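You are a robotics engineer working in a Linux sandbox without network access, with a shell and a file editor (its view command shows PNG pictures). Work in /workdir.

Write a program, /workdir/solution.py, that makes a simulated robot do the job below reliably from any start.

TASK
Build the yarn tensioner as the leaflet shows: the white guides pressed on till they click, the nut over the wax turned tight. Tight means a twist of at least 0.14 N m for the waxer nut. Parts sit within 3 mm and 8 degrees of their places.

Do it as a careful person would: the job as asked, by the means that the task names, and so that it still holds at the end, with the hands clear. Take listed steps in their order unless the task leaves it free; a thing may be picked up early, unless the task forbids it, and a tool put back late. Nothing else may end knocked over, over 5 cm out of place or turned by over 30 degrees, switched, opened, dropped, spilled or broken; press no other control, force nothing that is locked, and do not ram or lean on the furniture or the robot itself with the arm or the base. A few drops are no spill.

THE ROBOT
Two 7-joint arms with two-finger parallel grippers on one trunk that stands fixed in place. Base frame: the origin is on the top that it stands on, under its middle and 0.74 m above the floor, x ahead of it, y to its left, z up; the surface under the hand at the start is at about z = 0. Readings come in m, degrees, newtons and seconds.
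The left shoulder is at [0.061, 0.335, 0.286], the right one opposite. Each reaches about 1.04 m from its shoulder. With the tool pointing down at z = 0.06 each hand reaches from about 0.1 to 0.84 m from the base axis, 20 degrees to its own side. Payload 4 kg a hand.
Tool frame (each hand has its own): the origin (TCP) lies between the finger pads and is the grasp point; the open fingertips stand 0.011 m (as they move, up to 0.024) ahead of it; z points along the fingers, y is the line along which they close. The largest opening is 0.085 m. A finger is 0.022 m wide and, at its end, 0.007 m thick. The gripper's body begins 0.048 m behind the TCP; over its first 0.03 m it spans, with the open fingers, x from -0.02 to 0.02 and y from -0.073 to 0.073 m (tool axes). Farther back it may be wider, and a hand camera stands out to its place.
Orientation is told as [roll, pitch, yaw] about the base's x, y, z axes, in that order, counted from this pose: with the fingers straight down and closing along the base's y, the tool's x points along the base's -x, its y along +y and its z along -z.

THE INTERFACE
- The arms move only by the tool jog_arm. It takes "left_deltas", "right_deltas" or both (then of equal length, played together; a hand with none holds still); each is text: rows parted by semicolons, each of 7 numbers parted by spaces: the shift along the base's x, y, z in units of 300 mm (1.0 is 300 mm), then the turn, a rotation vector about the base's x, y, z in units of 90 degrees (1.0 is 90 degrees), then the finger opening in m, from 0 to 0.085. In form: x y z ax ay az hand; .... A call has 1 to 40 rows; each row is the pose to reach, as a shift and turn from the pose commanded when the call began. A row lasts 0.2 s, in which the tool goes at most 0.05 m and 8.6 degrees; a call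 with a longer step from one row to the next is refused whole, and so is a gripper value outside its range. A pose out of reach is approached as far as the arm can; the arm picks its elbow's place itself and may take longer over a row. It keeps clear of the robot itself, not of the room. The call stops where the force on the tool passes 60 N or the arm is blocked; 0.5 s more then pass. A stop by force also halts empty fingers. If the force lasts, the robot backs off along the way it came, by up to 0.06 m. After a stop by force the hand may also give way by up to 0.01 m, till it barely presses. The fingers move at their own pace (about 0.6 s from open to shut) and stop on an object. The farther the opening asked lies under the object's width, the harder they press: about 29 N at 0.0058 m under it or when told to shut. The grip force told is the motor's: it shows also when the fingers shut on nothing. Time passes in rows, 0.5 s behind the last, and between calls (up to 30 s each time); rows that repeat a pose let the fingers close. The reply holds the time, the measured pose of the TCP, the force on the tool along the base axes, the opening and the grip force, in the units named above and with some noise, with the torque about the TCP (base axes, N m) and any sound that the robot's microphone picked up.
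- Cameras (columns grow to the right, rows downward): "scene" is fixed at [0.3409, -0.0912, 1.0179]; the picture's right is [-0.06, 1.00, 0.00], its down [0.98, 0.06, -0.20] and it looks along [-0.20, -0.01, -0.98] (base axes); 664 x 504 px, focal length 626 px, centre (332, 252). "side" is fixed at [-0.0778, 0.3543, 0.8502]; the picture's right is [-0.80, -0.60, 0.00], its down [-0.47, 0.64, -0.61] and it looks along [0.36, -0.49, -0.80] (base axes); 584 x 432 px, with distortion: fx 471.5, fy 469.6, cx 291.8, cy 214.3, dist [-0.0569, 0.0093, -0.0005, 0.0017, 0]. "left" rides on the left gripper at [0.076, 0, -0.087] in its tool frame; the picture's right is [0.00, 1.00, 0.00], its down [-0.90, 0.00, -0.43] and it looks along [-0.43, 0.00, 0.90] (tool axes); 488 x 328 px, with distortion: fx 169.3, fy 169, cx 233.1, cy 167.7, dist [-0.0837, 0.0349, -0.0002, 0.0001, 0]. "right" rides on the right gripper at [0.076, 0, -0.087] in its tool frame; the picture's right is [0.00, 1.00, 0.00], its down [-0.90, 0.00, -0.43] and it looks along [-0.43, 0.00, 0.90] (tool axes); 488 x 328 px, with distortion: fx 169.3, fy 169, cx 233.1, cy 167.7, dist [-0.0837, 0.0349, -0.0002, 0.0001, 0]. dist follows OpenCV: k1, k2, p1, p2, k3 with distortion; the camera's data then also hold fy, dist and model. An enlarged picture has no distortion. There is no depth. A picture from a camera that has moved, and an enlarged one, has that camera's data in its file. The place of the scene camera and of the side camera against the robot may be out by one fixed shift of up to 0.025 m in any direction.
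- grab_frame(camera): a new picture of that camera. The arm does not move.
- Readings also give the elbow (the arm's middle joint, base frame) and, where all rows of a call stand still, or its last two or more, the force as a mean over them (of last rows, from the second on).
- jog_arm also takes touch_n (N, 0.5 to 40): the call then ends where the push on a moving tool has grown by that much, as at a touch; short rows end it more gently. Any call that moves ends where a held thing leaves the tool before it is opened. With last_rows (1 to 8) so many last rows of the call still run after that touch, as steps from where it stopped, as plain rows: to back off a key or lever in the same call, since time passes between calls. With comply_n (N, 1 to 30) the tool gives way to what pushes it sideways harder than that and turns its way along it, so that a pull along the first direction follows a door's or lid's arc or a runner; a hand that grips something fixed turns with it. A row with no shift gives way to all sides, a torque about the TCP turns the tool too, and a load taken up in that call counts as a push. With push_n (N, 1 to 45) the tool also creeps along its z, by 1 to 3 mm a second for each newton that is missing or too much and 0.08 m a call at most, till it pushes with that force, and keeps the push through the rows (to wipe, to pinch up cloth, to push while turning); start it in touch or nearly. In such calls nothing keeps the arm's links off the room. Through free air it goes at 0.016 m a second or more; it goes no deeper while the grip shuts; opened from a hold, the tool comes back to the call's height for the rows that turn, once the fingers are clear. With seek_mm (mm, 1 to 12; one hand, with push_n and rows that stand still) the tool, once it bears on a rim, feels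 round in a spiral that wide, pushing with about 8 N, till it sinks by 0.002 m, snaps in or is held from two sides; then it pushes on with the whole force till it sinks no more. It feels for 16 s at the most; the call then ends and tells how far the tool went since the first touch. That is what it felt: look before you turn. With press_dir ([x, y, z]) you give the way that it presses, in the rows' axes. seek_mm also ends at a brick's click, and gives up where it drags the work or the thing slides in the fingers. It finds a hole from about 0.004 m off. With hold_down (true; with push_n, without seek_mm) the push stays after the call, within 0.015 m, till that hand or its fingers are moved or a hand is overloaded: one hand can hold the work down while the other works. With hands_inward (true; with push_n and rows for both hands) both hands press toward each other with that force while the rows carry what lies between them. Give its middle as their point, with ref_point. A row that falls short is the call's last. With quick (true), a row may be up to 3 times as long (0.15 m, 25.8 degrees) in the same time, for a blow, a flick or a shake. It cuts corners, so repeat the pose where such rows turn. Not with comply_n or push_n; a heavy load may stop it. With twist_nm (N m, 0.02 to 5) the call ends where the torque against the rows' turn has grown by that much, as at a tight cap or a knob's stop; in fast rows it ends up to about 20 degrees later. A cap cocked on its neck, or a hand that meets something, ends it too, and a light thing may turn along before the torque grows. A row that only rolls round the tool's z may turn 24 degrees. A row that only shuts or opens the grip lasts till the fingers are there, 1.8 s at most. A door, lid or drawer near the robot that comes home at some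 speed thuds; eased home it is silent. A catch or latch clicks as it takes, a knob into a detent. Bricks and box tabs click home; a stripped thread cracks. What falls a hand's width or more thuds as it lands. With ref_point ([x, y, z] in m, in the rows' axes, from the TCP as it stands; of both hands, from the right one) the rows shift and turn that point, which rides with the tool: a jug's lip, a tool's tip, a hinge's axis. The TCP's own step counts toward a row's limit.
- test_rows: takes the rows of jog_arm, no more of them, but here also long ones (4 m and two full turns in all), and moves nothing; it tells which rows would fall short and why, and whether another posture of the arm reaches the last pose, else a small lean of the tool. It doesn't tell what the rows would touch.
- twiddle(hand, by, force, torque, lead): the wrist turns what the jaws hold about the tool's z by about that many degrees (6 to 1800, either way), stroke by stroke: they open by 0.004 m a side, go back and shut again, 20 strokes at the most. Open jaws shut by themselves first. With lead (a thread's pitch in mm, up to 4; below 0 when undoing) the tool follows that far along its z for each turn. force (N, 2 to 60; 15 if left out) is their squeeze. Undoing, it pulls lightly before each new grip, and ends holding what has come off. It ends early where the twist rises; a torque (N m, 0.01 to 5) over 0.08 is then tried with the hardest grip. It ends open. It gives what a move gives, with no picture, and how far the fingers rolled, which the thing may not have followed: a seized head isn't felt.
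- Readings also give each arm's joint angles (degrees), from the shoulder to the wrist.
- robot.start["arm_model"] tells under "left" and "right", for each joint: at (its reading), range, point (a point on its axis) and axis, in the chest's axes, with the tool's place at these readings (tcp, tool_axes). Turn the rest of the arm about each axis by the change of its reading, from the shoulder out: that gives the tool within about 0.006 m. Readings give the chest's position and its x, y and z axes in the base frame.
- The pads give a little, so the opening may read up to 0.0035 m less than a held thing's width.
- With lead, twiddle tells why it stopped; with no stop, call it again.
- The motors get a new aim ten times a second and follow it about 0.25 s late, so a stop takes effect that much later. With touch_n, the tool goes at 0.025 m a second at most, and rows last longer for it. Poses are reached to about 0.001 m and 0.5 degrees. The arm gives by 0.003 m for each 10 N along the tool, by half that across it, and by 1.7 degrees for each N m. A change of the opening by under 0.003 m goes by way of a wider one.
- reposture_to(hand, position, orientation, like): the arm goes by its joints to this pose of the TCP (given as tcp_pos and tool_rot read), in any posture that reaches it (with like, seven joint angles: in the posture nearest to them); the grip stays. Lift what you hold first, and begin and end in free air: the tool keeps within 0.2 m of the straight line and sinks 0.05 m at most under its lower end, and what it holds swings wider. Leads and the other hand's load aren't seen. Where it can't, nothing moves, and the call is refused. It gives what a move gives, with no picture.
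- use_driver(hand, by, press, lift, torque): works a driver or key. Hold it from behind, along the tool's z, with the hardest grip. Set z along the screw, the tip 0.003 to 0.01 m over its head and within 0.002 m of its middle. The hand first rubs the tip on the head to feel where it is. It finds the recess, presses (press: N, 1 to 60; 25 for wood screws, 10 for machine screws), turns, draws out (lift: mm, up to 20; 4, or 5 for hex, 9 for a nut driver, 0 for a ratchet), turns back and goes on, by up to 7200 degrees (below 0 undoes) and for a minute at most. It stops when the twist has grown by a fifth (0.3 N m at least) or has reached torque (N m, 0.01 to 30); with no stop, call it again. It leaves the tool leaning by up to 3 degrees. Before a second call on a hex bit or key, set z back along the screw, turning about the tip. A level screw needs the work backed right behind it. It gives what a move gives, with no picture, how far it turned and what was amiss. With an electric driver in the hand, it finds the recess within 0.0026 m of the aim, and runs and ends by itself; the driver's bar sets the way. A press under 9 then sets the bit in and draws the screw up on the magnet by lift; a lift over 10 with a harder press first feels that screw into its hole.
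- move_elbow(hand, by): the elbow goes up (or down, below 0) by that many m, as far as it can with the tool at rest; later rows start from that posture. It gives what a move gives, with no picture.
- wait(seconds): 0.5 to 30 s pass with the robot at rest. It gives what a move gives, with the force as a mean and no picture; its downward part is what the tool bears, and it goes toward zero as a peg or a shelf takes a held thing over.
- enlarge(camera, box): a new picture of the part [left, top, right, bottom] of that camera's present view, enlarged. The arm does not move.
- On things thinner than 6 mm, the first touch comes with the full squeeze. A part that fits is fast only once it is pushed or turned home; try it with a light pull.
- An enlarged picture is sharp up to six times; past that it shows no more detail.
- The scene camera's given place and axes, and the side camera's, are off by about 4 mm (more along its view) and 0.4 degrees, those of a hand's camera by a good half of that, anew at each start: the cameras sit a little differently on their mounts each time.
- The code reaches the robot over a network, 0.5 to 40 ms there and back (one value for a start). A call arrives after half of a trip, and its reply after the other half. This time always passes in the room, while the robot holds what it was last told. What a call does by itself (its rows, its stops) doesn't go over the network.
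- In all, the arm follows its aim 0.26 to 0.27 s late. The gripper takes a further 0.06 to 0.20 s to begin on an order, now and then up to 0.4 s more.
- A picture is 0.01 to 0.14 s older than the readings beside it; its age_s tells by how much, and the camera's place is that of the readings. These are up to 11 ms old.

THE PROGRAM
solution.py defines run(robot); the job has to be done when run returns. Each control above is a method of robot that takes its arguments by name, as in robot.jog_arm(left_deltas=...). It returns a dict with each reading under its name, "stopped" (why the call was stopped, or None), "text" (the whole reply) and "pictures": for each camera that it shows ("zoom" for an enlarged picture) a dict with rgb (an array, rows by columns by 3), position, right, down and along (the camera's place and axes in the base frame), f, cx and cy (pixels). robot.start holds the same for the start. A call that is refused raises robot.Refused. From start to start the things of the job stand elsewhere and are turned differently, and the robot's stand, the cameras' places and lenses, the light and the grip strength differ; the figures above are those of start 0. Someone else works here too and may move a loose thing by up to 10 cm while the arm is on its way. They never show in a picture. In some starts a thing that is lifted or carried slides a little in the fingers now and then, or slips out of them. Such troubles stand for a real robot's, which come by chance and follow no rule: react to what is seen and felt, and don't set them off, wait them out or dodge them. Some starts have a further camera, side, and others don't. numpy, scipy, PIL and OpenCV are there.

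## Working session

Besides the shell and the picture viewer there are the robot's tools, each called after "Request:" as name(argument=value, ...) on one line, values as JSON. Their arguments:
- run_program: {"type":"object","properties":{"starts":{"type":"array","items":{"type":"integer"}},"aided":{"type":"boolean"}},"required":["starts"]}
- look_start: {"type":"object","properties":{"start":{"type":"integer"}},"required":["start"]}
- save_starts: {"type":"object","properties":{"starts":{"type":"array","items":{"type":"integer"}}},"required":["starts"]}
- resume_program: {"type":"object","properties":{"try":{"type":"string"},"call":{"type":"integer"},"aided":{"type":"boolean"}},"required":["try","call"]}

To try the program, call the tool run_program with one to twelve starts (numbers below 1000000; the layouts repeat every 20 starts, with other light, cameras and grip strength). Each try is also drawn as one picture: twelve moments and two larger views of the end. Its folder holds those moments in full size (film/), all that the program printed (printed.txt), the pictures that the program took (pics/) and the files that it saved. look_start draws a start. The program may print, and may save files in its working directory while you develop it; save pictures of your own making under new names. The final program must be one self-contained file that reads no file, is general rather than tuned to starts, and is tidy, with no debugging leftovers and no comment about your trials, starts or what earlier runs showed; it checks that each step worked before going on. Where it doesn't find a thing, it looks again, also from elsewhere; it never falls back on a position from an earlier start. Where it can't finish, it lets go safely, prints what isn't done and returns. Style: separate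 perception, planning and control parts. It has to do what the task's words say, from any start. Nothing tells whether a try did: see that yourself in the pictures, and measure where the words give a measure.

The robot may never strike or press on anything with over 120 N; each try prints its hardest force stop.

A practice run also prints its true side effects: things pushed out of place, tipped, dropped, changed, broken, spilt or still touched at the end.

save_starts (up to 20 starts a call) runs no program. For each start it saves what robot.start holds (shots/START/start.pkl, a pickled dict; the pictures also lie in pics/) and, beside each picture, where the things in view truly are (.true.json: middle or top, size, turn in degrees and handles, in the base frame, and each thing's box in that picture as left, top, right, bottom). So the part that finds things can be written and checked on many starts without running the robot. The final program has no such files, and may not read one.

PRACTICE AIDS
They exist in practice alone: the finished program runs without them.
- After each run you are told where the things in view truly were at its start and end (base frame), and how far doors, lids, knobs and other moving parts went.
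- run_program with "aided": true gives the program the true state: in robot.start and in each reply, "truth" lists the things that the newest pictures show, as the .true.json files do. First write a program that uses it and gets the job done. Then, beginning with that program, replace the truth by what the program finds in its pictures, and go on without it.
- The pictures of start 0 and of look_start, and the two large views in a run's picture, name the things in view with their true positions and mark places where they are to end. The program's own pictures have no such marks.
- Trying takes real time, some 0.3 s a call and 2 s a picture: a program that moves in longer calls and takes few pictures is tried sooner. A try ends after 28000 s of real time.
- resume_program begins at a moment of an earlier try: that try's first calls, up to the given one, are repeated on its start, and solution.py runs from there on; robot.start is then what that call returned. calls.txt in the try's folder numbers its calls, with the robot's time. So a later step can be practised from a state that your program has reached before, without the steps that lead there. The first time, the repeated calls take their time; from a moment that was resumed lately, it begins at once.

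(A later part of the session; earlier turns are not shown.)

```bash
cd /workdir/runs/009_start1; ls; cut -c1-230 log.txt | head -230
```

```text
calls.pkl
calls.txt
film
film.png
log.txt
pics
printed.txt
solution.py
   0.0 #3       . reposture_to {} [259.8 330.1 339.8] F [-0.5, 1.3, -0.4] M [0.02, 0.04, 0.02] w 0.0849 0.1   
   8.0 #4       . reposture_to {} [ 259.8 -329.9  339.6] F [-0.9, 1.0, 0.2] M [0.01, 0.01, -0.03] w 0.0855 0.0   
  27.4 #22   = find_leaflet <[556. -27.   0.] z[0. 0. 1.] x-90.0> 
  38.4 #33      . move_elbow {} [112.5 523.2 440.2] F [-0.1, -0.5, 0.4] M [-0.03, -0.01, 0.0] w 0.0849 0.2   
  49.6 #43   = find_boards [<[381.3 279.8  -0. ] z[-0. -0.  1.] x90.7> <[ 389.3 -308.6   -0.2] z[0. 0. 1.] x88.2>] (4s)
  49.6 #43   = find_bed <[345.6  -9.9  -1.4] z[-0. -0.  1.] x-89.7> (6s)
  49.6 #43   > calibrate  right
  67.8 #48       . move_elbow {} [359.2  10.  150.4] F [-0.3, 0.5, 0.7] M [-0.02, 0.0, 0.0] w 0.0855 0.0   
  73.7 #52       . move_elbow {} [319.7   0.6 149.1] F [0.0, 0.9, 0.4] M [0.03, 0.0, 0.0] w 0.0855 0.1   
  75.1 #54    = fit_bed fit<[345.5  -9.9  -0.9] z[-0. -0.  1.] x-90.0>s0.72 e5.04 
  75.1 #54     mount [-2.95 -1.26  0.6  -3.77  4.22  6.21] [0.43 0.57 1.08 1.03 1.78 3.2 ]
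  75.1 #54   > calibrate  left
  83.4 #56       . move_elbow {} [ 159.8 -502.3  439.5] F [-0.6, -0.5, -0.4] M [-0.03, -0.02, 0.01] w 0.0855 0.1   
  90.6 #58       . move_elbow {} [364.2   8.5 147.1] F [-0.5, -0.7, -0.1] M [0.0, -0.01, -0.02] w 0.0849 0.1   
  96.0 #62       . move_elbow {} [360.8 -33.2 147.9] F [-0.3, 0.0, -0.1] M [0.02, -0.02, -0.04] w 0.0849 0.1   
 101.7 #66       . move_elbow {} [319.7 -21.9 148.2] F [-0.3, 0.1, 0.5] M [-0.04, 0.0, -0.03] w 0.0849 0.1   
 103.6 #68    = fit_bed fit<[344.4  -8.3   0.4] z[-0. -0.  1.] x-90.1>s0.70 e4.97 
 103.6 #68     mount [-0.18  0.88  2.38 -4.49  2.17  1.43] [0.43 0.57 1.08 1.11 1.84 3.43]
 103.6 #68   = find_parts  (54s)
 103.6 #68     loose 
              brass cup<[216.9  28.7   1.9] z[0. 0. 1.] x-0.0>c0.73 
              waxer nut<[ 478.3 -325.2   15.6] z[ 0. -0.  1.] x0.0>c0.73 
              steel disc<[430.3 439.2   5.6] z[-0. -0.  1.] x0.0>c0.72 
              steel disc<[333.2 192.7  13.6] z[-0. -0.  1.] x-0.0>c0.71 
              red weight<[492.5 360.   16.7] z[-0. -0.  1.] x-0.0>c0.67 
              wax roll<[ 490.8 -101.3    6.6] z[-0. -0.  1.] x-0.0>c0.67 
              brass cup<[479.9  41.2   2.3] z[-0. -0.  1.] x-0.0>c0.66 
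              blue weight<[242.3 431.5  12.1] z[-0.  0.  1.] x0.0>c0.66 
              porcelain guide<[ 173.1 -401.5   17.3] z[ 0. -0.  1.] x0.0>c0.62 
              wax cover<[ 310.  -209.6    9.8] z[0.01 0.43 0.9 ] x-0.3>c0.61 
              porcelain guide<[ 153.9 -295.8   17.5] z[ 0. -0.  1.] x0.0>c0.53 
   doubt ['[ 292.7 -398.7   23.2]', '[299.9 106.3  26.3]', '[ 386.7 -132.1   20.9]', '[ 514.9 -240.2   27.6]']
 103.6 #68   > fill  the porcelain guide on the pin by the outer post
 103.6 #68    > look_closely  [ 153.9 -295.8   17.5]
 137.2 #70        . move_elbow {} [ 142.5 -231.1   84.9] F [0.5, 0.0, -0.5] M [-0.02, 0.0, 0.01] w 0.0849 0.0   
 148.0 #73    = look_closely porcelain guide<[ 153.1 -294.3   18.3] z[-0. -0.  1.] x-0.0>c0.68 
 148.0 #73    = plan_fitting T(left p12 g<[ 4.3  2.5 16.2] z[-0.18 -0.1  -0.98] x30.0> o34 goal<[344.5 107.7  54.6] z[ 0.    0.21 -0.98] x-90.1> c1.8) 
 148.0 #73    > pick  T(left p12 g<[ 4.3  2.5 16.2] z[-0.18 -0.1  -0.98] x30.0> o34 goal<[344.5 107.7  54.6] z[ 0.    0.21 -0.98] x-90.1> c1.8)
 151.5 #75     = fit_again <[ 153.4 -294.3   18.6] z[0. 0. 1.] x0.0> 
 154.3 #78        . jog_arm {'touch_n': 4} [ 157.4 -291.8   34.7] F [0.2, -0.2, 0.4] M [0.03, 0.02, 0.0] w 0.0344 0.1   
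 158.6 #79    > lift 
 158.6 #80        . jog_arm {'touch_n': 8} [ 157.2 -291.6   46.8] F [-0.6, -0.1, -0.1] M [0.01, -0.02, 0.02] w 0.0179 29.2   
 161.2 #82     = fit_held porcelain guide<[-1.1 -1.1 16.7] z[-0.18  0.   -0.98] x30.3>c0.55 
 161.2 #82    > thread  the porcelain guide on the pin by the outer post
 167.9 #84     = fit_bed fit<[343.8  -8.4  -0.5] z[-0. -0.  1.] x-90.1>s0.74 e0.49 
 169.6 #86     = fit_held porcelain guide<[-1.5 -0.6 15. ] z[-0.16 -0.   -0.99] x30.2>c0.61 
 169.6 #87     = fit_bed fit<[343.8  -8.3  -0.5] z[-0. -0.  1.] x-90.2>s0.73 e1.02 
 169.6 #87     > lower  the porcelain guide on the pin by the outer post <[345.5 108.8  52.4] z[-0.07  0.14 -0.99] x-60.1> 0.0000
 171.4 #89         . jog_arm {'touch_n': 5} [346.1 108.   61.8] F [2.1, 0.0, 0.8] M [-0.05, -0.07, -0.02] w 0.0179 29.7   
 174.2 #89     = lower True 
 174.2 #89    > press_home  the porcelain guide on the pin by the outer post
 174.2 #90        . jog_arm {'touch_n': 9} [346.6 107.5  54.9] F [3.2, -3.7, -0.5] M [0.01, 0.0, -0.06] w 0.0179 29.9 stopped in row 12 (left hand): the force on the tool changed by as much as was asked; the commanded pose now l s
 183.5 #95    > check  the porcelain guide on the pin by the outer post
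 186.7 #99     = fit_bed fit<[343.6  -8.   -0.7] z[-0. -0.  1.] x-90.2>s0.65 e0.64 
 186.7 #99     = find_on_post porcelain guide<[344.1 112.5  38.8] z[ 0.   -0.01  1.  ] x-90.2>c0.65 
 186.7 #99    = check porcelain guide<[344.1 112.5  38.8] z[ 0.   -0.01  1.  ] x-90.2>c0.65 
 186.7 #99   > fill  the porcelain guide on the pin by the waxer
 186.7 #99    > look_closely  [ 173.1 -401.5   17.3]
 192.2 #101       . move_elbow {} [ 221.8 -360.    87. ] F [-0.7, -0.4, 0.0] M [0.02, -0.02, 0.03] w 0.0853 0.0   
 198.1 #104   = look_closely porcelain guide<[ 172.1 -399.7   18.6] z[-0.  0.  1.] x0.0>c0.69 (4s)
 198.1 #104   = plan_fitting T(left p12 g<[ 3.5  3.5 16.2] z[-0.15 -0.15 -0.98] x-135.0> o34 goal<[ 343.1 -125.4   52.9] z[ 0.   -0.2  -0.98] x-90.2> c1.6) 
 198.1 #104   > pick  T(left p12 g<[ 3.5  3.5 16.2] z[-0.15 -0.15 -0.98] x-135.0> o34 goal<[ 343.1 -125.4   52.9] z[ 0.   -0.2  -0.98] x-90.2> c1.6)
 202.9 #106    = fit_again <[ 172.2 -399.9   19. ] z[-0. -0.  1.] x-0.0> 
 205.7 #109       . jog_arm {'touch_n': 4} [ 175.2 -397.    34.9] F [-1.1, 0.4, -1.1] M [0.0, 0.02, -0.02] w 0.0344 0.0   
 209.4 #110   > lift 
 209.4 #111       . jog_arm {'touch_n': 8} [ 175.6 -397.    46.7] F [0.0, -0.9, -0.5] M [-0.01, -0.01, -0.01] w 0.0177 20.1   
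 212.1 #113    = fit_held porcelain guide<[ 0.4  1.  17.4] z[ 0.23 -0.01 -0.97] x-134.4>c0.57 
 212.1 #113   > thread  the porcelain guide on the pin by the waxer
 216.2 #115    = fit_bed fit<[344.2  -7.8   0.2] z[-0. -0.  1.] x-89.9>s0.59 e0.19 
 217.7 #117    = fit_held porcelain guide<[ 0.5  1.7 16.8] z[ 0.15 -0.   -0.99] x-134.8>c0.73 
 217.7 #118    = fit_bed fit<[344.2  -8.1   0.5] z[-0. -0.  1.] x-89.9>s0.64 e0.40 
 217.7 #118    > lower  the porcelain guide on the pin by the waxer <[ 347.6 -129.3   54.6] z[-0.11 -0.11 -0.99] x-135.5> 0.0000
 219.5 #120        . jog_arm {'touch_n': 5} [ 347.4 -129.9   62.9] F [0.3, -0.4, 0.4] M [0.02, 0.0, 0.0] w 0.0171 19.1   
 222.3 #120    = lower True 
 222.3 #120   > press_home  the porcelain guide on the pin by the waxer
 222.3 #121       . jog_arm {'touch_n': 9} [ 347.5 -129.5   55.7] F [0.6, 0.3, 0.8] M [0.01, 0.0, -0.01] w 0.0171 18.9 stopped in row 14 (left hand): the force on the tool changed by as much as was asked; the commanded pose now l 
 231.4 #126   > check  the porcelain guide on the pin by the waxer
 234.7 #130    = fit_bed fit<[344.6  -7.4   0.4] z[-0. -0.  1.] x-90.0>s0.60 e1.00 
 234.7 #130    = find_on_post porcelain guide<[ 344.4 -130.    38.6] z[-0. -0.  1.] x-90.0>c0.68 
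 234.7 #130   = check porcelain guide<[ 344.4 -130.    38.6] z[-0. -0.  1.] x-90.0>c0.68 
 234.7 #130  > fill  the steel disc on the outer post
 234.7 #130   > look_closely  [333.2 192.7  13.6]
 239.3 #132       . move_elbow {} [339.8 186.6 107.1] F [0.4, -0.8, 0.9] M [0.01, -0.04, -0.01] w 0.0852 0.1   
 244.4 #135       . move_elbow {} [339.4 202.5 106.2] F [-0.4, 0.9, 0.2] M [-0.01, 0.03, 0.0] w 0.0852 0.2   
 246.2 #136   = look_closely steel disc<[333.5 193.   14.1] z[-0.  0.  1.] x0.0>c0.71 
 246.2 #136   = plan_fitting T(left p0 g<[ 0.   0.  18.9] z[ 0.  0. -1.] x0.0> o56 goal<[344.6  54.6  44.9] z[ 0.  0. -1.] x-90.0> c2.3) 
 246.2 #136   > pick  T(left p0 g<[ 0.   0.  18.9] z[ 0.  0. -1.] x0.0> o56 goal<[344.6  54.6  44.9] z[ 0.  0. -1.] x-90.0> c2.3)
 250.8 #138    = fit_again <[333.5 192.6  13.9] z[-0. -0.  1.] x0.0> 
 253.4 #141       . jog_arm {'touch_n': 4} [334.3 193.7  32.8] F [0.3, 0.2, 0.2] M [-0.04, 0.05, 0.0] w 0.0565 0.1   
 257.6 #142   > lift 
 257.6 #143       . jog_arm {'touch_n': 8} [335.4 191.8  45.2] F [-0.5, 0.0, -1.0] M [0.04, -0.01, -0.01] w 0.0395 29.3   
 260.3 #145    = fit_held steel disc<[-2.2 -1.3 18.5] z[-0.  0. -1.] x0.0>c0.76 
 260.3 #145   > thread  the steel disc on the outer post
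 264.4 #147    = fit_bed fit<[344.2  -8.2  -0.7] z[ 0. -0.  1.] x-90.1>s0.73 e0.47 
 266.2 #149    = fit_held steel disc<[-3.   0.8 18.3] z[-0.  0. -1.] x0.0>c0.75 
 266.2 #150    = fit_bed fit<[344.1  -8.1  -0.4] z[ 0.   -0.01  1.  ] x-90.0>s0.69 e1.16 
 266.2 #150    > lower  the steel disc on the outer post <[345.1  50.7  43. ] z[-0.01  0.01 -1.  ] x-89.9> 0.0006
 268.0 #152        . jog_arm {'touch_n': 5} [345.5  50.6  74.2] F [0.1, 0.1, -0.4] M [0.0, 0.0, 0.02] w 0.0395 28.7   
 270.6 #153        . jog_arm {'touch_n': 7} [345.2  49.8  43.5] F [-0.3, 0.4, -0.5] M [0.0, 0.0, -0.04] w 0.0395 28.8   
 274.3 #153    = lower True 
 277.4 #155   > check  the steel disc on the outer post
 280.3 #159    = fit_bed fit<[344.   -7.5  -0.7] z[ 0.   -0.01  1.  ] x-90.1>s0.63 e1.12 
 280.3 #159    = find_on_post steel disc<[344.2  54.3  24.3] z[-0. -0.  1.] x-90.1>c0.74 
 280.3 #159   = check steel disc<[344.2  54.3  24.3] z[-0. -0.  1.] x-90.1>c0.74 
 280.3 #159  > fill  the steel disc on the middle post
 280.3 #159   > look_closely  [430.3 439.2   5.6]
 289.0 #163   = look_closely steel disc<[430.1 439.2   5. ] z[-0. -0.  1.] x-0.0>c0.69 
 289.0 #163   = plan_fitting T(left p0 g<[ 0.   0.  18.9] z[ 0.  0. -1.] x75.0> o56 goal<[344.1 -10.9  43.5] z[-0.    0.01 -1.  ] x-90.1> c2.3) 
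 289.0 #163   > pick  T(left p0 g<[ 0.   0.  18.9] z[ 0.  0. -1.] x75.0> o56 goal<[344.1 -10.9  43.5] z[-0.    0.01 -1.  ] x-90.1> c2.3)
 293.0 #165       . move_elbow {} [431.3 438.5  79.5] F [-0.5, 0.1, -0.8] M [0.05, -0.03, 0.03] w 0.0848 0.0   
 294.0 #166    = fit_again <[430.3 439.3   4.9] z[-0. -0.  1.] x-0.0> 
 296.4 #169       . jog_arm {'touch_n': 4} [430.4 438.5  24.3] F [-0.1, 0.1, -0.4] M [-0.02, 0.02, 0.03] w 0.056 0.0   
 300.7 #170   > lift 
 300.7 #171       . jog_arm {'touch_n': 8} [430.2 439.1  36.6] F [0.5, 0.7, -0.6] M [-0.02, 0.0, 0.02] w 0.0392 29.4   
 303.4 #173    = fit_held steel disc<[ 0.6 -0.9 19.2] z[ 0. -0. -1.] x75.0>c0.79 
 303.4 #173   > thread  the steel disc on the middle post
 308.5 #175    = fit_bed fit<[344.6  -8.4   0.2] z[ 0. -0.  1.] x-90.2>s0.62 e0.87 
 310.1 #177    = fit_held steel disc<[-0.8 -1.3 18.6] z[-0. -0. -1.] x75.0>c0.75 
 310.1 #178    = fit_bed fit<[344.6  -8.5   0.5] z[ 0. -0.  1.] x-90.1>s0.62 e2.05 
 310.1 #178    > lower  the steel disc on the middle post <[345.5 -13.   43.8] z[-0.    0.01 -1.  ] x0.0> 0.0006
 312.0 #180        . jog_arm {'touch_n': 5} [345.3 -12.9  74.3] F [0.3, -1.1, -0.1] M [-0.01, 0.02, -0.01] w 0.0392 29.1   
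 314.6 #181        . jog_arm {'touch_n': 7} [345.4 -13.4  43.7] F [0.2, 0.0, 0.2] M [0.03, -0.04, 0.0] w 0.0392 28.7   
 318.3 #181    = lower True 
 321.6 #183   > check  the steel disc on the middle post
 324.6 #187    = fit_bed fit<[344.4  -8.3   0.3] z[-0. -0.  1.] x-90.1>s0.59 e1.59 
 324.6 #187    = find_on_post steel disc<[344.  -11.5  25.1] z[-0.   -0.01  1.  ] x-90.1>c0.76 
 324.6 #187   = check steel disc<[344.  -11.5  25.1] z[-0.   -0.01  1.  ] x-90.1>c0.76 
 324.6 #187  > fill  the brass cup on the outer post
 324.6 #187   > look_closely  [216.9  28.7   1.9]
 332.6 #191       . move_elbow {} [209.5  20.9  95.2] F [0.4, -0.9, 0.4] M [0.03, -0.01, -0.01] w 0.0853 0.1   
 333.9 #192   = look_closely brass cup<[217.8  29.7   4.8] z[-0. -0.  1.] x-0.0>c0.71 
 333.9 #192   = plan_fitting T(left p0 g<[ 0.   0.  18.9] z[ 0.  0. -1.] x-105.0> o56 goal<[344.5  53.7  54.6] z[ 0.  0. -1.] x-90.1> c2.0) 
 333.9 #192   > pick  T(left p0 g<[ 0.   0.  18.9] z[ 0.  0. -1.] x-105.0> o56 goal<[344.5  53.7  54.6] z[ 0.  0. -1.] x-90.1> c2.0)
 338.9 #194    = fit_again <[217.9  29.8   5. ] z[-0.   -0.01  1.  ] x-0.0> 
 341.5 #197       . jog_arm {'touch_n': 4} [218.1  29.3  23.4] F [-0.2, -0.4, -0.1] M [-0.01, 0.03, 0.0] w 0.0564 0.1   
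 345.8 #198   > lift 
 345.8 #199       . jog_arm {'touch_n': 8} [218.1  29.4  35.4] F [0.2, -0.8, -0.8] M [-0.03, 0.02, 0.0] w 0.04 29.0   
 348.4 #201    = fit_held brass cup<[-0.2  0.9 18. ] z[-0. -0. -1.] x-105.0>c0.77 
 348.4 #201   > thread  the brass cup on the outer post
 350.9 #203    = fit_bed fit<[344.1  -8.4  -0.7] z[-0. -0.  1.] x-90.1>s0.74 e0.59 
 352.7 #205    = fit_held brass cup<[-0.4  0.9 17.9] z[-0.01 -0.   -1.  ] x-105.0>c0.75 
 352.7 #206    = fit_bed fit<[343.8  -8.3  -0.7] z[ 0.   -0.01  1.  ] x-90.1>s0.68 e1.33 
 352.7 #206    > lower  the brass cup on the outer post <[344.8  52.9  52.4] z[ 0.    0.01 -1.  ] x-90.2> 0.0006
 354.6 #208        . jog_arm {'touch_n': 5} [344.9  53.2  80.4] F [1.1, -0.1, 0.2] M [0.04, -0.01, 0.0] w 0.04 28.8   
 357.3 #209        . jog_arm {'touch_n': 7} [344.5  53.6  53.1] F [-0.3, -0.1, 0.5] M [-0.01, 0.01, -0.01] w 0.04 29.3   
 360.7 #209    = lower True 
 364.1 #211   > check  the brass cup on the outer post
 367.0 #215    = fit_bed fit<[343.9  -8.   -0.8] z[ 0.   -0.01  1.  ] x-90.1>s0.62 e1.23 
 367.0 #215    = find_on_post brass cup<[343.8  54.   35. ] z[ 0. -0.  1.] x-90.1>c0.66 
 367.0 #215   = check brass cup<[343.8  54.   35. ] z[ 0. -0.  1.] x-90.1>c0.66 
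 367.0 #215  > fill  the brass cup on the middle post
 367.0 #215   > look_closely  [479.9  41.2   2.3]
 373.9 #219       . move_elbow {} [488.5  46.1  94.2] F [-0.8, 0.6, 0.2] M [0.01, -0.01, -0.01] w 0.0846 0.1   
 375.0 #220   = look_closely brass cup<[479.7  42.4   4.7] z[ 0. -0.  1.] x0.0>c0.71 
 375.0 #220   = plan_fitting T(left p0 g<[ 0.   0.  18.9] z[ 0.  0. -1.] x-45.0> o56 goal<[344.  -11.6  53.4] z[-0.    0.01 -1.  ] x-90.1> c2.0) 
 375.0 #220   > pick  T(left p0 g<[ 0.   0.  18.9] z[ 0.  0. -1.] x-45.0> o56 goal<[344.  -11.6  53.4] z[-0.    0.01 -1.  ] x-90.1> c2.0)
 380.5 #222    = fit_again <[479.9  42.2   4.8] z[ 0. -0.  1.] x0.0> 
 383.1 #225       . jog_arm {'touch_n': 4} [479.5  41.4  23.4] F [0.7, 0.3, 0.1] M [-0.04, -0.03, -0.02] w 0.0562 0.2   
 387.4 #226   > lift 
 387.4 #227       . jog_arm {'touch_n': 8} [480.2  41.3  36.2] F [0.0, -0.2, -0.6] M [-0.03, 0.01, -0.02] w 0.0392 29.3   
 390.1 #229    = fit_held brass cup<[-0.  -0.5 18.2] z[ 0.  0. -1.] x-45.0>c0.75 
 390.1 #229   > thread  the brass cup on the middle post
 393.9 #231    = fit_bed fit<[344.1  -8.4   0.2] z[ 0.   -0.01  1.  ] x-89.9>s0.65 e0.68 
 395.6 #233    = fit_held brass cup<[ 0.4  1.5 18.8] z[-0. -0. -1.] x-45.0>c0.73 
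 395.6 #234    = fit_bed fit<[344.1  -8.5   0. ] z[ 0. -0.  1.] x-90.0>s0.65 e1.49 
 395.6 #234    > lower  the brass cup on the middle post <[345.5 -12.4  53.5] z[ 0.  0. -1.] x-135.0> 0.0006
 397.8 #236        . jog_arm {'touch_n': 5} [345.6 -12.8  81.3] F [0.4, 1.4, -0.5] M [0.03, 0.0, -0.02] w 0.0392 29.3   
 400.5 #237        . jog_arm {'touch_n': 7} [345.1 -12.4  53.9] F [-0.2, -0.6, -0.6] M [-0.02, 0.01, 0.0] w 0.0392 28.7   
 403.9 #237    = lower True 
 406.7 #239   > check  the brass cup on the middle post
 409.6 #243    = fit_bed fit<[344.5  -8.1   0.3] z[ 0. -0.  1.] x-89.9>s0.64 e1.61 
 409.6 #243    = find_on_post brass cup<[344.1 -11.3  34.3] z[-0.01 -0.01  1.  ] x-89.9>c0.68 
 409.6 #243   = check brass cup<[344.1 -11.3  34.3] z[-0.01 -0.01  1.  ] x-89.9>c0.68 
 409.6 #243  > fill  the red weight on the outer post
 409.6 #243   > look_closely  [492.5 360.   16.7]
 418.2 #247   = look_closely red weight<[492.2 359.8  17. ] z[-0.  0.  1.] x0.0>c0.68 
 418.2 #247   = plan_fitting T(left p0 g<[ 0.   0.  22.2] z[ 0.  0. -1.] x-15.0> o38 goal<[344.4  53.7  65.2] z[-0.  0. -1.] x-89.9> c2.2) 
 418.2 #247   > pick  T(left p0 g<[ 0.   0.  22.2] z[ 0.  0. -1.] x-15.0> o38 goal<[344.4  53.7  65.2] z[-0.  0. -1.] x-89.9> c2.2)
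 422.0 #249    = fit_again <[492.2 359.8  16.6] z[-0.  0.  1.] x0.0> 
 424.6 #252       . jog_arm {'touch_n': 4} [492.2 360.   38. ] F [-0.6, 0.4, -0.3] M [0.0, 0.03, -0.02] w 0.0383 0.0   
 428.8 #253   > lift 
 428.8 #254       . jog_arm {'touch_n': 8} [492.3 360.3  50.1] F [0.5, -0.4, -0.5] M [-0.01, 0.0, 0.01] w 0.0213 29.2   
 431.5 #256    = fit_held red weight<[-0.7 -1.1 22.6] z[-0.03 -0.   -1.  ] x-14.9>c0.70 
 431.5 #256   > thread  the red weight on the outer post
 435.7 #258    = fit_bed fit<[343.8  -8.5   0.5] z[-0.   -0.01  1.  ] x-90.2>s0.70 e0.65 
 437.4 #260    = fit_held red weight<[-0.7  0.8 22. ] z[-0.02  0.01 -1.  ] x-14.9>c0.63 
 437.4 #261    = fit_bed fit<[344.   -8.6   0.7] z[-0.01 -0.    1.  ] x-90.3>s0.66 e1.54 
 437.4 #261    > lower  the red weight on the outer post <[344.3  52.   62.8] z[ 0.01  0.02 -1.  ] x-104.8> 0.0025
 439.3 #263        . jog_arm {'touch_n': 5} [344.9  52.7  87.4] F [-0.3, -0.6, -0.3] M [-0.02, -0.03, 0.01] w 0.0213 29.0   
 441.9 #264        . jog_arm {'touch_n': 7} [345.2  52.3  65.6] F [-0.4, -0.4, 0.6] M [-0.03, -0.03, -0.01] w 0.0213 29.2   
 444.8 #264    = lower True 
 448.2 #266   > check  the red weight on the outer post
 451.3 #270    = fit_bed fit<[344.4  -8.   -0.5] z[-0.01 -0.01  1.  ] x-90.1>s0.61 e1.31 
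 451.3 #270    = find_on_post red weight<[344.7  53.4  40.1] z[-0.02 -0.03  1.  ] x-90.0>c0.58 
 451.3 #270   = check red weight<[344.7  53.4  40.1] z[-0.02 -0.03  1.  ] x-90.0>c0.58 
 451.3 #270  > fill  the blue weight on the middle post
 451.3 #270   > look_closely  [242.3 431.5  12.1]
 458.9 #272       . move_elbow {} [112.8 523.  441.9] F [-0.1, 1.2, -1.0] M [0.02, 0.01, -0.02] w 0.085 0.0   
 460.1 #272       posture left (np.float64(0.09529071908543904), np.float64(43.06389296829958)) [-31.9 -18.7  25.7  94.8   8.2 102.  -16.8] [[-74.96 -15.03  -0.    94.41  -0.03 100.59  -0.01]]
 468.2 #274       . move_elbow {} [292.5 392.1  79.3] F [0.8, -0.2, -0.2] M [-0.01, -0.05, 0.03] w 0.0855 0.0   
 472.5 #277   = look_closely blue weight<[242.5 430.4  11.5] z[-0.  0.  1.] x0.0>c0.68 
 472.5 #277   = plan_fitting T(right p12 g<[ 1.3 -4.8 20. ] z[-0.05  0.2  -0.98] x105.0> o38 goal<[339.1 -11.5  65.9] z[ 0.21  0.01 -0.98] x-0.2> c2.2) 
 472.5 #277   > pick  T(right p12 g<[ 1.3 -4.8 20. ] z[-0.05  0.2  -0.98] x105.0> o38 goal<[339.1 -11.5  65.9] z[ 0.21  0.01 -0.98] x-0.2> c2.2)
 478.9 #279    = fit_again <[242.7 430.5  10.6] z[-0.  0.  1.] x0.0> 
 481.5 #282       . jog_arm {'touch_n': 4} [243.8 424.8  31.2] F [0.4, 0.1, 0.1] M [0.0, 0.01, 0.0] w 0.0382 0.1   
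 485.7 #283   > lift 
 485.7 #284       . jog_arm {'touch_n': 8} [244.  425.4  44.1] F [-1.3, -0.4, 0.3] M [0.0, -0.05, -0.01] w 0.0216 29.1   
 488.4 #286    = fit_held blue weight<[ 1.6  0.2 22. ] z[ 0.21  0.   -0.98] x104.7>c0.76 
 488.4 #286   > thread  the blue weight on the middle post
 493.7 #288       . move_elbow {} [337.5 -13.1 137.3] F [-0.1, -0.3, -0.1] M [-0.06, -0.01, 0.0] w 0.0216 29.3   
 494.9 #289    = fit_bed fit<[345.5  -9.7  -0.6] z[-0. -0.  1.] x-90.1>s0.67 e0.92 
 496.7 #291    = fit_held blue weight<[ 1.7  0.3 22.1] z[ 0.2   0.   -0.98] x104.7>c0.73 
 496.7 #292    = fit_bed fit<[345.7  -9.9  -0.4] z[-0. -0.  1.] x-90.0>s0.67 e2.35 
 496.7 #292    > lower  the blue weight on the middle post <[339.7 -14.2  64.8] z[ 0.19  0.05 -0.98] x14.9> 0.0025
 499.0 #294        . jog_arm {'touch_n': 5} [340.3 -14.3  90.5] F [-0.3, 0.4, 0.3] M [0.02, -0.01, 0.02] w 0.0216 29.2   
 501.6 #295        . jog_arm {'touch_n': 7} [340.3 -14.4  66.7] F [1.0, -0.9, -0.5] M [0.0, 0.01, 0.03] w 0.0216 29.1   
 504.5 #295    = lower True 
 507.9 #297   > check  the blue weight on the middle post
 511.7 #301    = fit_bed fit<[345.   -9.8  -1.1] z[ 0. -0.  1.] x-90.2>s0.62 e1.74 
 511.7 #301    = find_on_post blue weight<[345.3 -12.7  41.7] z[-0.  0.  1.] x-90.2>c0.72 
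 511.7 #301   = check blue weight<[345.3 -12.7  41.7] z[-0.  0.  1.] x-90.2>c0.72 
 511.7 #301  > fill  the wax roll on the square post
 511.7 #301   > look_closely  [ 490.8 -101.3    6.6]
 514.9 #303       . move_elbow {} [ 500.2 -105.6  102. ] F [-0.2, 0.7, 0.6] M [0.0, 0.01, 0.01] w 0.0852 0.2   
 520.5 #306   = look_closely wax roll<[ 491.1 -101.2    7.2] z[ 0. -0.  1.] x4.5>c0.75 
 520.5 #306   = plan_fitting T(right p0 g<[ 0.  0. 15.] z[ 0.  0. -1.] x-15.0> o54 goal<[344.9 -77.1  50.3] z[-0.  0. -1.] x-15.2> c1.1) 
 520.5 #306   > pick  T(right p0 g<[ 0.  0. 15.] z[ 0.  0. -1.] x-15.0> o54 goal<[344.9 -77.1  50.3] z[-0.  0. -1.] x-15.2> c1.1)
 526.3 #308    = fit_again <[ 491.2 -101.3    7.8] z[0. 0. 1.] x4.5> 
 528.9 #311       . jog_arm {'touch_n': 4} [ 492.2 -101.3   22. ] F [-0.7, -0.5, -0.3] M [0.01, 0.0, -0.02] w 0.054 0.0   
 533.1 #312   > lift 
```

```bash
cd /workdir/runs/009_start1; cut -c1-230 log.txt | sed -n '231,330p' | grep -v move_elbow; echo; cd ../009_start4; grep -n -B22 -A22 '! thread' log.txt | cut -c1-230 | grep -v move_elbow
```

```text
 533.1 #313       . jog_arm {'touch_n': 8} [ 491.9 -101.1   35. ] F [-0.6, 0.8, -0.6] M [-0.01, 0.0, -0.03] w 0.0378 29.2   
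 535.8 #315    = fit_held wax roll<[-0.7  0.  15.6] z[-0.01  0.   -1.  ] x-14.5>c0.75 
 535.8 #315   > thread  the wax roll on the square post
 538.6 #317    = fit_bed fit<[345.5  -9.9  -1.2] z[ 0. -0.  1.] x-90.1>s0.68 e0.97 
 540.4 #319    = fit_held wax roll<[-0.8 -0.  15.6] z[-0.01  0.   -1.  ] x-14.4>c0.71 
 540.4 #320    = fit_bed fit<[345.3 -10.   -1.1] z[ 0. -0.  1.] x-90.1>s0.68 e2.06 
 540.4 #320    > lower  the wax roll on the square post <[346.4 -77.5  50.3] z[-0.01  0.   -1.  ] x-14.5> 0.0006
 542.8 #322        . jog_arm {'touch_n': 5} [346.4 -76.5  71.7] F [0.4, 0.0, -0.9] M [0.01, -0.01, 0.01] w 0.0378 29.4   
 546.8 #323        . jog_arm {'touch_n': 7} [346.5 -77.1  50. ] F [-0.5, -0.1, 1.0] M [-0.01, 0.0, -0.02] w 0.0378 29.5   
 549.5 #323    = lower True 
 552.4 #325   > check  the wax roll on the square post
 555.4 #329    = fit_bed fit<[344.6  -9.9  -1.3] z[ 0.01 -0.    1.  ] x-90.0>s0.56 e1.45 
 555.4 #329    = find_on_post wax roll<[345.3 -77.   34.7] z[-0.  0.  1.] x-90.0>c0.76 
 555.4 #329   = check wax roll<[345.3 -77.   34.7] z[-0.  0.  1.] x-90.0>c0.76 
 555.4 #329  > fill  the wax cover on the square post
 555.4 #329   > look_closely  [ 310.  -209.6    9.8]
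 571.1 #337   = look_closely wax cover<[ 310.5 -209.2   10.7] z[0.01 0.42 0.91] x-0.2>c0.63 (4s)
 571.1 #337   = plan_fitting T(right p0 g<[ 0.   0.  19.3] z[ 0.  0. -1.] x88.9> o50 goal<[345.  -77.2  68.5] z[-0.01  0.   -1.  ] x-45.0> c2.3) 
 571.1 #337   > pick  T(right p0 g<[ 0.   0.  19.3] z[ 0.  0. -1.] x88.9> o50 goal<[345.  -77.2  68.5] z[-0.01  0.   -1.  ] x-45.0> c2.3)
 580.0 #339    = fit_again <[ 310.3 -209.4   10.6] z[0.01 0.42 0.91] x-0.2> 
 582.7 #342       . jog_arm {'touch_n': 4} [ 310.5 -202.    27. ] F [0.5, -0.4, -0.4] M [-0.01, -0.03, -0.01] w 0.0504 0.1   
 586.9 #343   > lift 
 586.9 #344       . jog_arm {'touch_n': 8} [ 311.2 -201.6   39.9] F [0.2, -0.3, -0.1] M [-0.01, 0.01, 0.01] w 0.0341 29.2   
 589.6 #346    = fit_held wax cover<[ 0.8 -0.1 19.2] z[ 0.  0. -1.] x89.1>c0.76 
 589.6 #346   > thread  the wax cover on the square post
 593.9 #348    = fit_bed fit<[345.4  -9.9  -1.1] z[ 0.01 -0.    1.  ] x-90.1>s0.69 e0.95 
 595.5 #350    = fit_held wax cover<[ 0.8  0.1 19.3] z[ 0.    0.01 -1.  ] x89.1>c0.70 
 595.5 #351    = fit_bed fit<[345.4  -9.9  -1. ] z[ 0.01 -0.    1.  ] x-90.0>s0.68 e2.21 
 595.5 #351    > lower  the wax cover on the square post <[344.9 -76.8  68.2] z[-0.   -0.01 -1.  ] x-0.9> 0.0006
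 597.9 #353        . jog_arm {'touch_n': 5} [344.8 -77.2  71.5] F [-2.6, 1.0, 0.1] M [0.02, 0.06, -0.01] w 0.0341 29.1   
 601.9 #354        . jog_arm {'touch_n': 7} [345.  -76.6  68.8] F [-1.6, 0.9, 0.0] M [0.03, 0.05, 0.03] w 0.0341 29.0   
 602.8 #354    = lower True 
 605.9 #356   > check  the wax cover on the square post
 609.0 #360    = fit_bed fit<[344.7  -9.8  -1.1] z[ 0.01 -0.    1.  ] x-90.0>s0.62 e1.59 
 609.0 #360    = find_on_post wax cover<[345.2 -76.8  48.6] z[0. 0. 1.] x-90.0>c0.70 
 609.0 #360   = check wax cover<[345.2 -76.8  48.6] z[0. 0. 1.] x-90.0>c0.70 
 609.0 #360  > fill  the waxer nut on the waxer's stud
 609.0 #360   > look_closely  [ 478.3 -325.2   15.6]
 616.7 #364   = look_closely waxer nut<[ 483.2 -328.2   15. ] z[0. 0. 1.] x-0.0>c0.71 
 616.7 #364   = plan_fitting T(right p0 g<[ 0.  0. 19.] z[ 0.  0. -1.] x15.0> o42 goal<[345.4 -76.9  80.3] z[-0.01  0.   -1.  ] x135.0> c2.7) (5s)
 616.7 #364   > pick  T(right p0 g<[ 0.  0. 19.] z[ 0.  0. -1.] x15.0> o42 goal<[345.4 -76.9  80.3] z[-0.01  0.   -1.  ] x135.0> c2.7)
 625.3 #366    = fit_again <[ 483.1 -328.1   15.2] z[0. 0. 1.] x0.0> 
 628.0 #369       . jog_arm {'touch_n': 4} [ 483.2 -327.1   33.7] F [0.6, 0.3, 0.7] M [0.01, -0.02, 0.02] w 0.0415 0.0   
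 631.6 #370   > lift 
 631.6 #371       . jog_arm {'touch_n': 8} [ 482.8 -327.9   46.6] F [0.3, -0.7, 0.1] M [-0.01, 0.01, 0.02] w 0.0268 24.3   
 634.3 #373    = fit_held waxer nut<[-0.6  0.3 18.8] z[ 0.  0. -1.] x14.9>c0.74 
 634.3 #373   > thread  the waxer nut on the waxer's stud
 639.9 #376    = fit_bed fit<[345.2  -9.5  -1.5] z[ 0. -0.  1.] x-90.0>s0.68 e0.77 
 641.9 #378    = fit_held waxer nut<[-0.8  0.1 18.9] z[ 0.    0.01 -1.  ] x14.9>c0.76 
 641.9 #379    = fit_bed fit<[345.1  -9.6  -1.4] z[0. 0. 1.] x-89.9>s0.67 e1.48 
 641.9 #379    > lower  the waxer nut on the waxer's stud <[344.8 -76.2  80.1] z[ 0.  0. -1.] x134.9> 0.0000
 644.3 #381        . jog_arm {'touch_n': 3} [344.8 -76.4  86.1] F [-0.7, -1.1, 0.6] M [0.0, -0.05, -0.01] w 0.0268 23.7 stopped in row 6 (right hand): the force on the tool changed by as much as was asked; the commanded pose now l
 646.0 #381     > start_thread  the waxer nut on the waxer's stud
 646.0 #381     = start_thread True 
 646.0 #381    = lower True 
 646.0 #381   > screw_tight  the waxer nut on the waxer's stud
 646.0 #381  Traceback (most recent call last):
  File "solution.py", line 2084, in run
    try: _run(_Spy(robot))
         ~~~~^^^^^^^^^^^^^
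  File "solution.py", line 2013, in run
    job.build()
    ~~~~~~~~~^^
  File "solution.py", line 1634, in build
    self.fill(seat)
    ~~~~~~~~~^^^^^^
  File "solution.py", line 2043, in g
    try: r = f(*a, **k)
             ~^^^^^^^^^
  File "solution.py", line 1818, in fill
    self.attempt(seat, perched)
    ~~~~~~~~~~~~^^^^^^^^^^^^^^^
  File "solution.py", line 1845, in attempt
    self.screw_tight(seat)
    ~~~~~~~~~~~~~~~~^^^^^^
  File "solution.py", line 2043, in g
    try: r = f(*a, **k)
             ~^^^^^^^^^
  File "solution.py", line 1979, in screw_tight
    raise NotImplementedError
NotImplementedError


188- 480.0 #264    = fit_bed fit<[314.7 -82.2  -1.9] z[0. 0. 1.] x-90.0>s0.65 e0.31 
189- 481.9 #266    = fit_held red weight<[-6.6 -0.1 26.1] z[ 0.38 -0.01 -0.92] x-179.7>c0.69 
190- 481.9 #267    = fit_bed fit<[314.6 -82.2  -1.8] z[0.01 0.   1.  ] x-90.1>s0.66 e0.71 
191- 481.9 #267    > lower  the red weight on the outer post <[314.3 -23.7  64.5] z[ 0.09  0.37 -0.93] x75.0> 0.0006
192- 484.2 #269        . jog_arm {'touch_n': 5} [314.6 -23.   90.9] F [0.0, 0.1, -0.3] M [-0.01, -0.02, 0.0] w 0.0215 23.0   
193- 487.1 #270        . jog_arm {'touch_n': 7} [314.6 -23.9  65.9] F [-0.4, 0.2, 0.9] M [-0.03, 0.01, -0.02] w 0.0215 23.5   
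194- 490.3 #270    = lower True 
195- 493.2 #272   > check  the red weight on the outer post
196- 497.0 #276    = fit_bed fit<[315.  -83.7  -1.7] z[0.01 0.01 1.  ] x-90.1>s0.62 e1.71 
197- 497.0 #276    = find_on_post red weight<[315.2 -21.2  38.8] z[0.01 0.01 1.  ] x-90.1>c0.57 
198- 497.0 #276   = check red weight<[315.2 -21.2  38.8] z[0.01 0.01 1.  ] x-90.1>c0.57 
199- 497.0 #276  > fill  the blue weight on the middle post
200- 497.0 #276   > look_closely  [397.1 -39.2   8.1]
201- 504.2 #280   = look_closely blue weight<[397.3 -39.5  10.9] z[0. 0. 1.] x-0.0>c0.66 
202- 504.2 #280   = plan_fitting T(right p0 g<[ 0.   0.  18.3] z[ 0.  0. -1.] x60.0> o38 goal<[315.4 -86.4  62.9] z[-0.01 -0.01 -1.  ] x-45.1> c1.3) 
203- 504.2 #280   > pick  T(right p0 g<[ 0.   0.  18.3] z[ 0.  0. -1.] x60.0> o38 goal<[315.4 -86.4  62.9] z[-0.01 -0.01 -1.  ] x-45.1> c1.3)
204- 512.2 #282    = fit_again <[397.  -39.3  10.5] z[0. 0. 1.] x-0.0> 
205- 514.9 #285       . jog_arm {'touch_n': 4} [397.1 -38.5  27.9] F [0.9, 0.1, -0.7] M [-0.01, -0.01, 0.0] w 0.0377 0.1   
206- 519.0 #286   > lift 
207- 519.0 #287       . jog_arm {'touch_n': 8} [397.2 -38.1  40.7] F [-0.1, -1.1, -0.5] M [-0.02, -0.01, 0.01] w 0.0223 23.6   
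208- 521.7 #289    = fit_held blue weight<[-0.8 -0.4 18. ] z[-0.01 -0.   -1.  ] x60.0>c0.69 
209- 521.7 #289   > thread  the blue weight on the middle post
210: 521.7 #289    ! thread it cannot go to its seat as it is held
211- 521.7 #289   > recover 
212- 523.5 #290    > set_down  <[450.   0.   0.] z[0. 0. 1.] x0.0>
213- 527.0 #293        . jog_arm {'touch_n': 2.5} [450.6   0.8  27.8] F [0.0, -0.5, -0.5] M [-0.01, -0.03, 0.0] w 0.0223 23.0 stopped in row 16 (right hand): the force on the tool changed by as much as was asked; the commanded pos
214- 534.3 #295   > check  the blue weight on the middle post
215- 537.4 #299    = fit_bed fit<[314.3 -82.7  -1.1] z[0.01 0.01 1.  ] x-90.0>s0.59 e1.72 
216- 537.4 #299    = find_on_post None 
217- 537.4 #299   > look_closely  [449.6   0.7   9.8]
219- 546.0 #304   = look_closely blue weight<[450.2   0.4  10.3] z[0.   0.01 1.  ] x0.2>c0.66 
220- 546.0 #304   = plan_fitting T(right p0 g<[ 0.   0.  18.3] z[ 0.  0. -1.] x90.0> o38 goal<[314.7 -85.3  63.5] z[-0.01 -0.01 -1.  ] x-45.0> c1.3) 
221- 546.0 #304   > pick  T(right p0 g<[ 0.   0.  18.3] z[ 0.  0. -1.] x90.0> o38 goal<[314.7 -85.3  63.5] z[-0.01 -0.01 -1.  ] x-45.0> c1.3)
222- 552.4 #306    = fit_again <[450.1   0.5  10.3] z[0.   0.01 1.  ] x0.2> 
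223- 555.0 #309       . jog_arm {'touch_n': 4} [450.8   0.3  29.1] F [-0.1, -0.6, 0.6] M [0.01, 0.0, -0.01] w 0.0382 0.2   
224- 559.3 #310   > lift 
225- 559.3 #311       . jog_arm {'touch_n': 8} [450.    0.7  42.1] F [0.9, -0.2, -1.3] M [-0.04, 0.02, -0.01] w 0.0212 23.5   
226- 562.0 #313    = fit_held blue weight<[-0.1 -0.4 20.5] z[-0.01 -0.   -1.  ] x89.9>c0.69 
227- 562.0 #313   > thread  the blue weight on the middle post
228- 565.9 #315    = fit_bed fit<[315.  -82.6  -1.2] z[0.01 0.   1.  ] x-90.0>s0.61 e1.00 
229- 567.8 #317    = fit_held blue weight<[-0.1  0.1 20.5] z[-0.01 -0.   -1.  ] x89.9>c0.71 
230- 567.8 #318    = fit_bed fit<[315.  -82.6  -1. ] z[0.01 0.   1.  ] x-90.1>s0.60 e2.44 
231- 567.8 #318    > lower  the blue weight on the middle post <[315.9 -85.4  63.4] z[-0.02  0.   -1.  ] x-0.1> 0.0006
232- 570.2 #320        . jog_arm {'touch_n': 5} [315.4 -85.1  89.1] F [-0.5, -0.3, -0.8] M [0.0, 0.04, -0.01] w 0.0212 23.4   
```

```bash
cd /workdir/runs/009_start5; grep -n -B12 -A45 '! pick' log.txt | cut -c1-250 | grep -v move_elbow; grep -h posture ../009_start*/log.txt | cut -c1-250
```

```text
259- 628.3 #357    = lower True 
260- 631.0 #359   > check  the wax cover on the square post
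261- 633.8 #363    = fit_bed fit<[333.8 -48.8  -0.5] z[-0. -0.  1.] x-14.3>s0.62 e1.53 
262- 633.8 #363    = find_on_post wax cover<[399.2 -65.4  49.8] z[-0.01  0.    1.  ] x-14.3>c0.73 
263- 633.8 #363   = check wax cover<[399.2 -65.4  49.8] z[-0.01  0.    1.  ] x-14.3>c0.73 
264- 633.8 #363  > fill  the waxer nut on the waxer's stud
265- 633.8 #363   > look_closely  [ 340.1 -270.4   17. ]
266- 640.7 #367   = look_closely waxer nut<[ 339.4 -270.4   16.4] z[-0. -0.  1.] x0.0>c0.77 
267- 640.7 #367   = plan_fitting T(right p0 g<[ 0.  0. 19.] z[ 0.  0. -1.] x30.0> o42 goal<[398.4 -65.5  81.3] z[ 0.  0. -1.] x135.7> c2.8) (7s)
268- 640.7 #367   > pick  T(right p0 g<[ 0.  0. 19.] z[ 0.  0. -1.] x30.0> o42 goal<[398.4 -65.5  81.3] z[ 0.  0. -1.] x135.7> c2.8)
269- 650.5 #369    = fit_again <[ 339.4 -270.6   16.4] z[-0.  0.  1.] x0.0> 
270- 653.6 #372       . jog_arm {'touch_n': 4} [ 339.3 -270.6   35.1] F [0.1, -0.4, -0.4] M [0.04, 0.03, -0.01] w 0.0416 0.1   
271: 657.2 #373    ! pick the right fingers did not get the waxer nut
272- 657.2 #373   > recover 
273- 660.3 #375   > check  the waxer nut on the waxer's stud
274- 665.0 #379    = fit_bed fit<[333.3 -48.6   0. ] z[ 0. -0.  1.] x-14.4>s0.65 e1.53 
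275- 665.0 #379    = find_on_post None 
276- 665.0 #379   > search  [ 339.2 -270.6   15.1]
277- 674.8 #385    = find_parts  (7s)
278- 674.8 #385      loose 
279-              waxer nut<[ 278.3 -328.    16.1] z[-0. -0.  1.] x-0.0>c0.69 
280-   doubt ['[262.5 -23.6  26.6]', '[338.7 -35.4  28.2]', '[391.9 -67.2  26.4]', '[395.1 -47.1  22.1]']
281- 674.8 #385   > look_closely  [ 278.3 -328.    16.1]
282- 687.4 #389   = look_closely waxer nut<[ 278.4 -327.7   16.3] z[-0. -0.  1.] x-0.0>c0.74 
283- 687.4 #389   = plan_fitting T(left p0 g<[ 0.  0. 19.] z[ 0.  0. -1.] x-165.0> o42 goal<[398.4 -65.3  81.4] z[-0.  0. -1.] x45.6> c2.7) (6s)
284- 687.4 #389   > pick  T(left p0 g<[ 0.  0. 19.] z[ 0.  0. -1.] x-165.0> o42 goal<[398.4 -65.3  81.4] z[-0.  0. -1.] x45.6> c2.7)
286- 709.1 #392       posture left (np.float64(0.09965983060868931), np.float64(55.20000000000001)) [ 59.8  72.8 -55.2  34.4  51.9  86.2  77.4] [[71.63 65.68  0.   35.16  0.03 79.11 93.33]]
287- 709.1 #393    = fit_again <[ 276.9 -329.    16.6] z[-0. -0.  1.] x-0.0> 
288- 711.7 #396       . jog_arm {'touch_n': 4} [ 277. -329.   35.] F [0.6, 0.1, 0.5] M [0.0, 0.02, -0.02] w 0.0424 0.0   
289- 715.7 #397   > lift 
290- 715.7 #398       . jog_arm {'touch_n': 8} [ 277.4 -328.7   47.6] F [0.1, -0.8, -1.4] M [0.05, -0.01, 0.03] w 0.0263 21.5   
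291- 718.4 #400    = fit_held waxer nut<[-0.2 -0.8 18.9] z[ 0.01 -0.   -1.  ] x-164.9>c0.74 
292- 718.4 #400   > thread  the waxer nut on the waxer's stud
293- 725.4 #402    = fit_bed fit<[331.7 -49.4  -0.1] z[ 0. -0.  1.] x-14.5>s0.59 e0.70 
294- 727.4 #404    = fit_held waxer nut<[-2.3 -0.4 18.1] z[-0.01  0.   -1.  ] x-164.9>c0.71 
295- 727.4 #405    = fit_bed fit<[331.9 -49.5  -0.1] z[-0. -0.  1.] x-14.4>s0.60 e1.47 
296- 727.4 #405    > lower  the waxer nut on the waxer's stud <[398.6 -65.   80.5] z[-0.   -0.01 -1.  ] x45.6> 0.0000
297- 729.8 #407        . jog_arm {'touch_n': 3} [398.6 -64.6  87. ] F [0.5, 1.1, 0.1] M [0.02, -0.01, 0.01] w 0.0263 21.5 stopped in row 5 (left hand): the force on the tool changed by as much as was asked; the commanded pose now li  
298- 731.3 #407     > start_thread  the waxer nut on the waxer's stud
299- 731.3 #407     = start_thread True 
300- 731.3 #407    = lower True 
301- 731.3 #407   > screw_tight  the waxer nut on the waxer's stud
302- 731.3 #407  Traceback (most recent call last):
303-  File "solution.py", line 2084, in run
304-    try: _run(_Spy(robot))
305-         ~~~~^^^^^^^^^^^^^
306-  File "solution.py", line 2013, in run
307-    job.build()
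308-    ~~~~~~~~~^^
309-  File "solution.py", line 1634, in build
310-    self.fill(seat)
311-    ~~~~~~~~~^^^^^^
312-  File "solution.py", line 2043, in g
313-    try: r = f(*a, **k)
314-             ~^^^^^^^^^
315-  File "solution.py", line 1818, in fill
316-    self.attempt(seat, perched)
   0.0 #3       . reposture_to {} [259.8 330.1 339.8] F [-0.5, 1.3, -0.4] M [0.02, 0.04, 0.02] w 0.0849 0.1   
   8.0 #4       . reposture_to {} [ 259.8 -329.9  339.6] F [-0.9, 1.0, 0.2] M [0.01, 0.01, -0.03] w 0.0855 0.0   
 460.1 #272       posture left (np.float64(0.09529071908543904), np.float64(43.06389296829958)) [-31.9 -18.7  25.7  94.8   8.2 102.  -16.8] [[-74.96 -15.03  -0.    94.41  -0.03 100.59  -0.01]]
   0.0 #3       . reposture_to {} [259.6 330.  340.1] F [0.3, 1.0, 0.0] M [0.01, -0.02, 0.0] w 0.0853 0.0   
   8.1 #4       . reposture_to {} [ 260.1 -330.2  339.8] F [-0.6, 0.0, 0.2] M [-0.02, 0.02, 0.02] w 0.0852 0.0   
 456.8 #252       posture left (np.float64(0.10422768279166948), np.float64(46.0826836854164)) [-29.  -19.4  27.3  95.1   9.  102.  -18. ] [[-75.08 -15.06  -0.    94.51   0.   100.53   0.08]]
 480.0 #263       posture right (np.float64(0.08000274057863627), np.float64(46.416718245935876)) [ 10.9  22.2 -36.4 128.6   1.9  14.1  30.4] [[ 40.    17.52  -0.   129.83 -44.52  19.26  75.86]]
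   0.0 #3       . reposture_to {} [259.6 329.8 340. ] F [0.1, -0.2, 0.4] M [0.04, 0.04, -0.02] w 0.0851 0.0   
   8.0 #4       . reposture_to {} [ 260.  -330.4  340.1] F [-1.0, 0.1, 0.4] M [-0.04, -0.01, -0.03] w 0.0852 0.0   
 709.1 #392       posture left (np.float64(0.09965983060868931), np.float64(55.20000000000001)) [ 59.8  72.8 -55.2  34.4  51.9  86.2  77.4] [[71.63 65.68  0.   35.16  0.03 79.11 93.33]]
```

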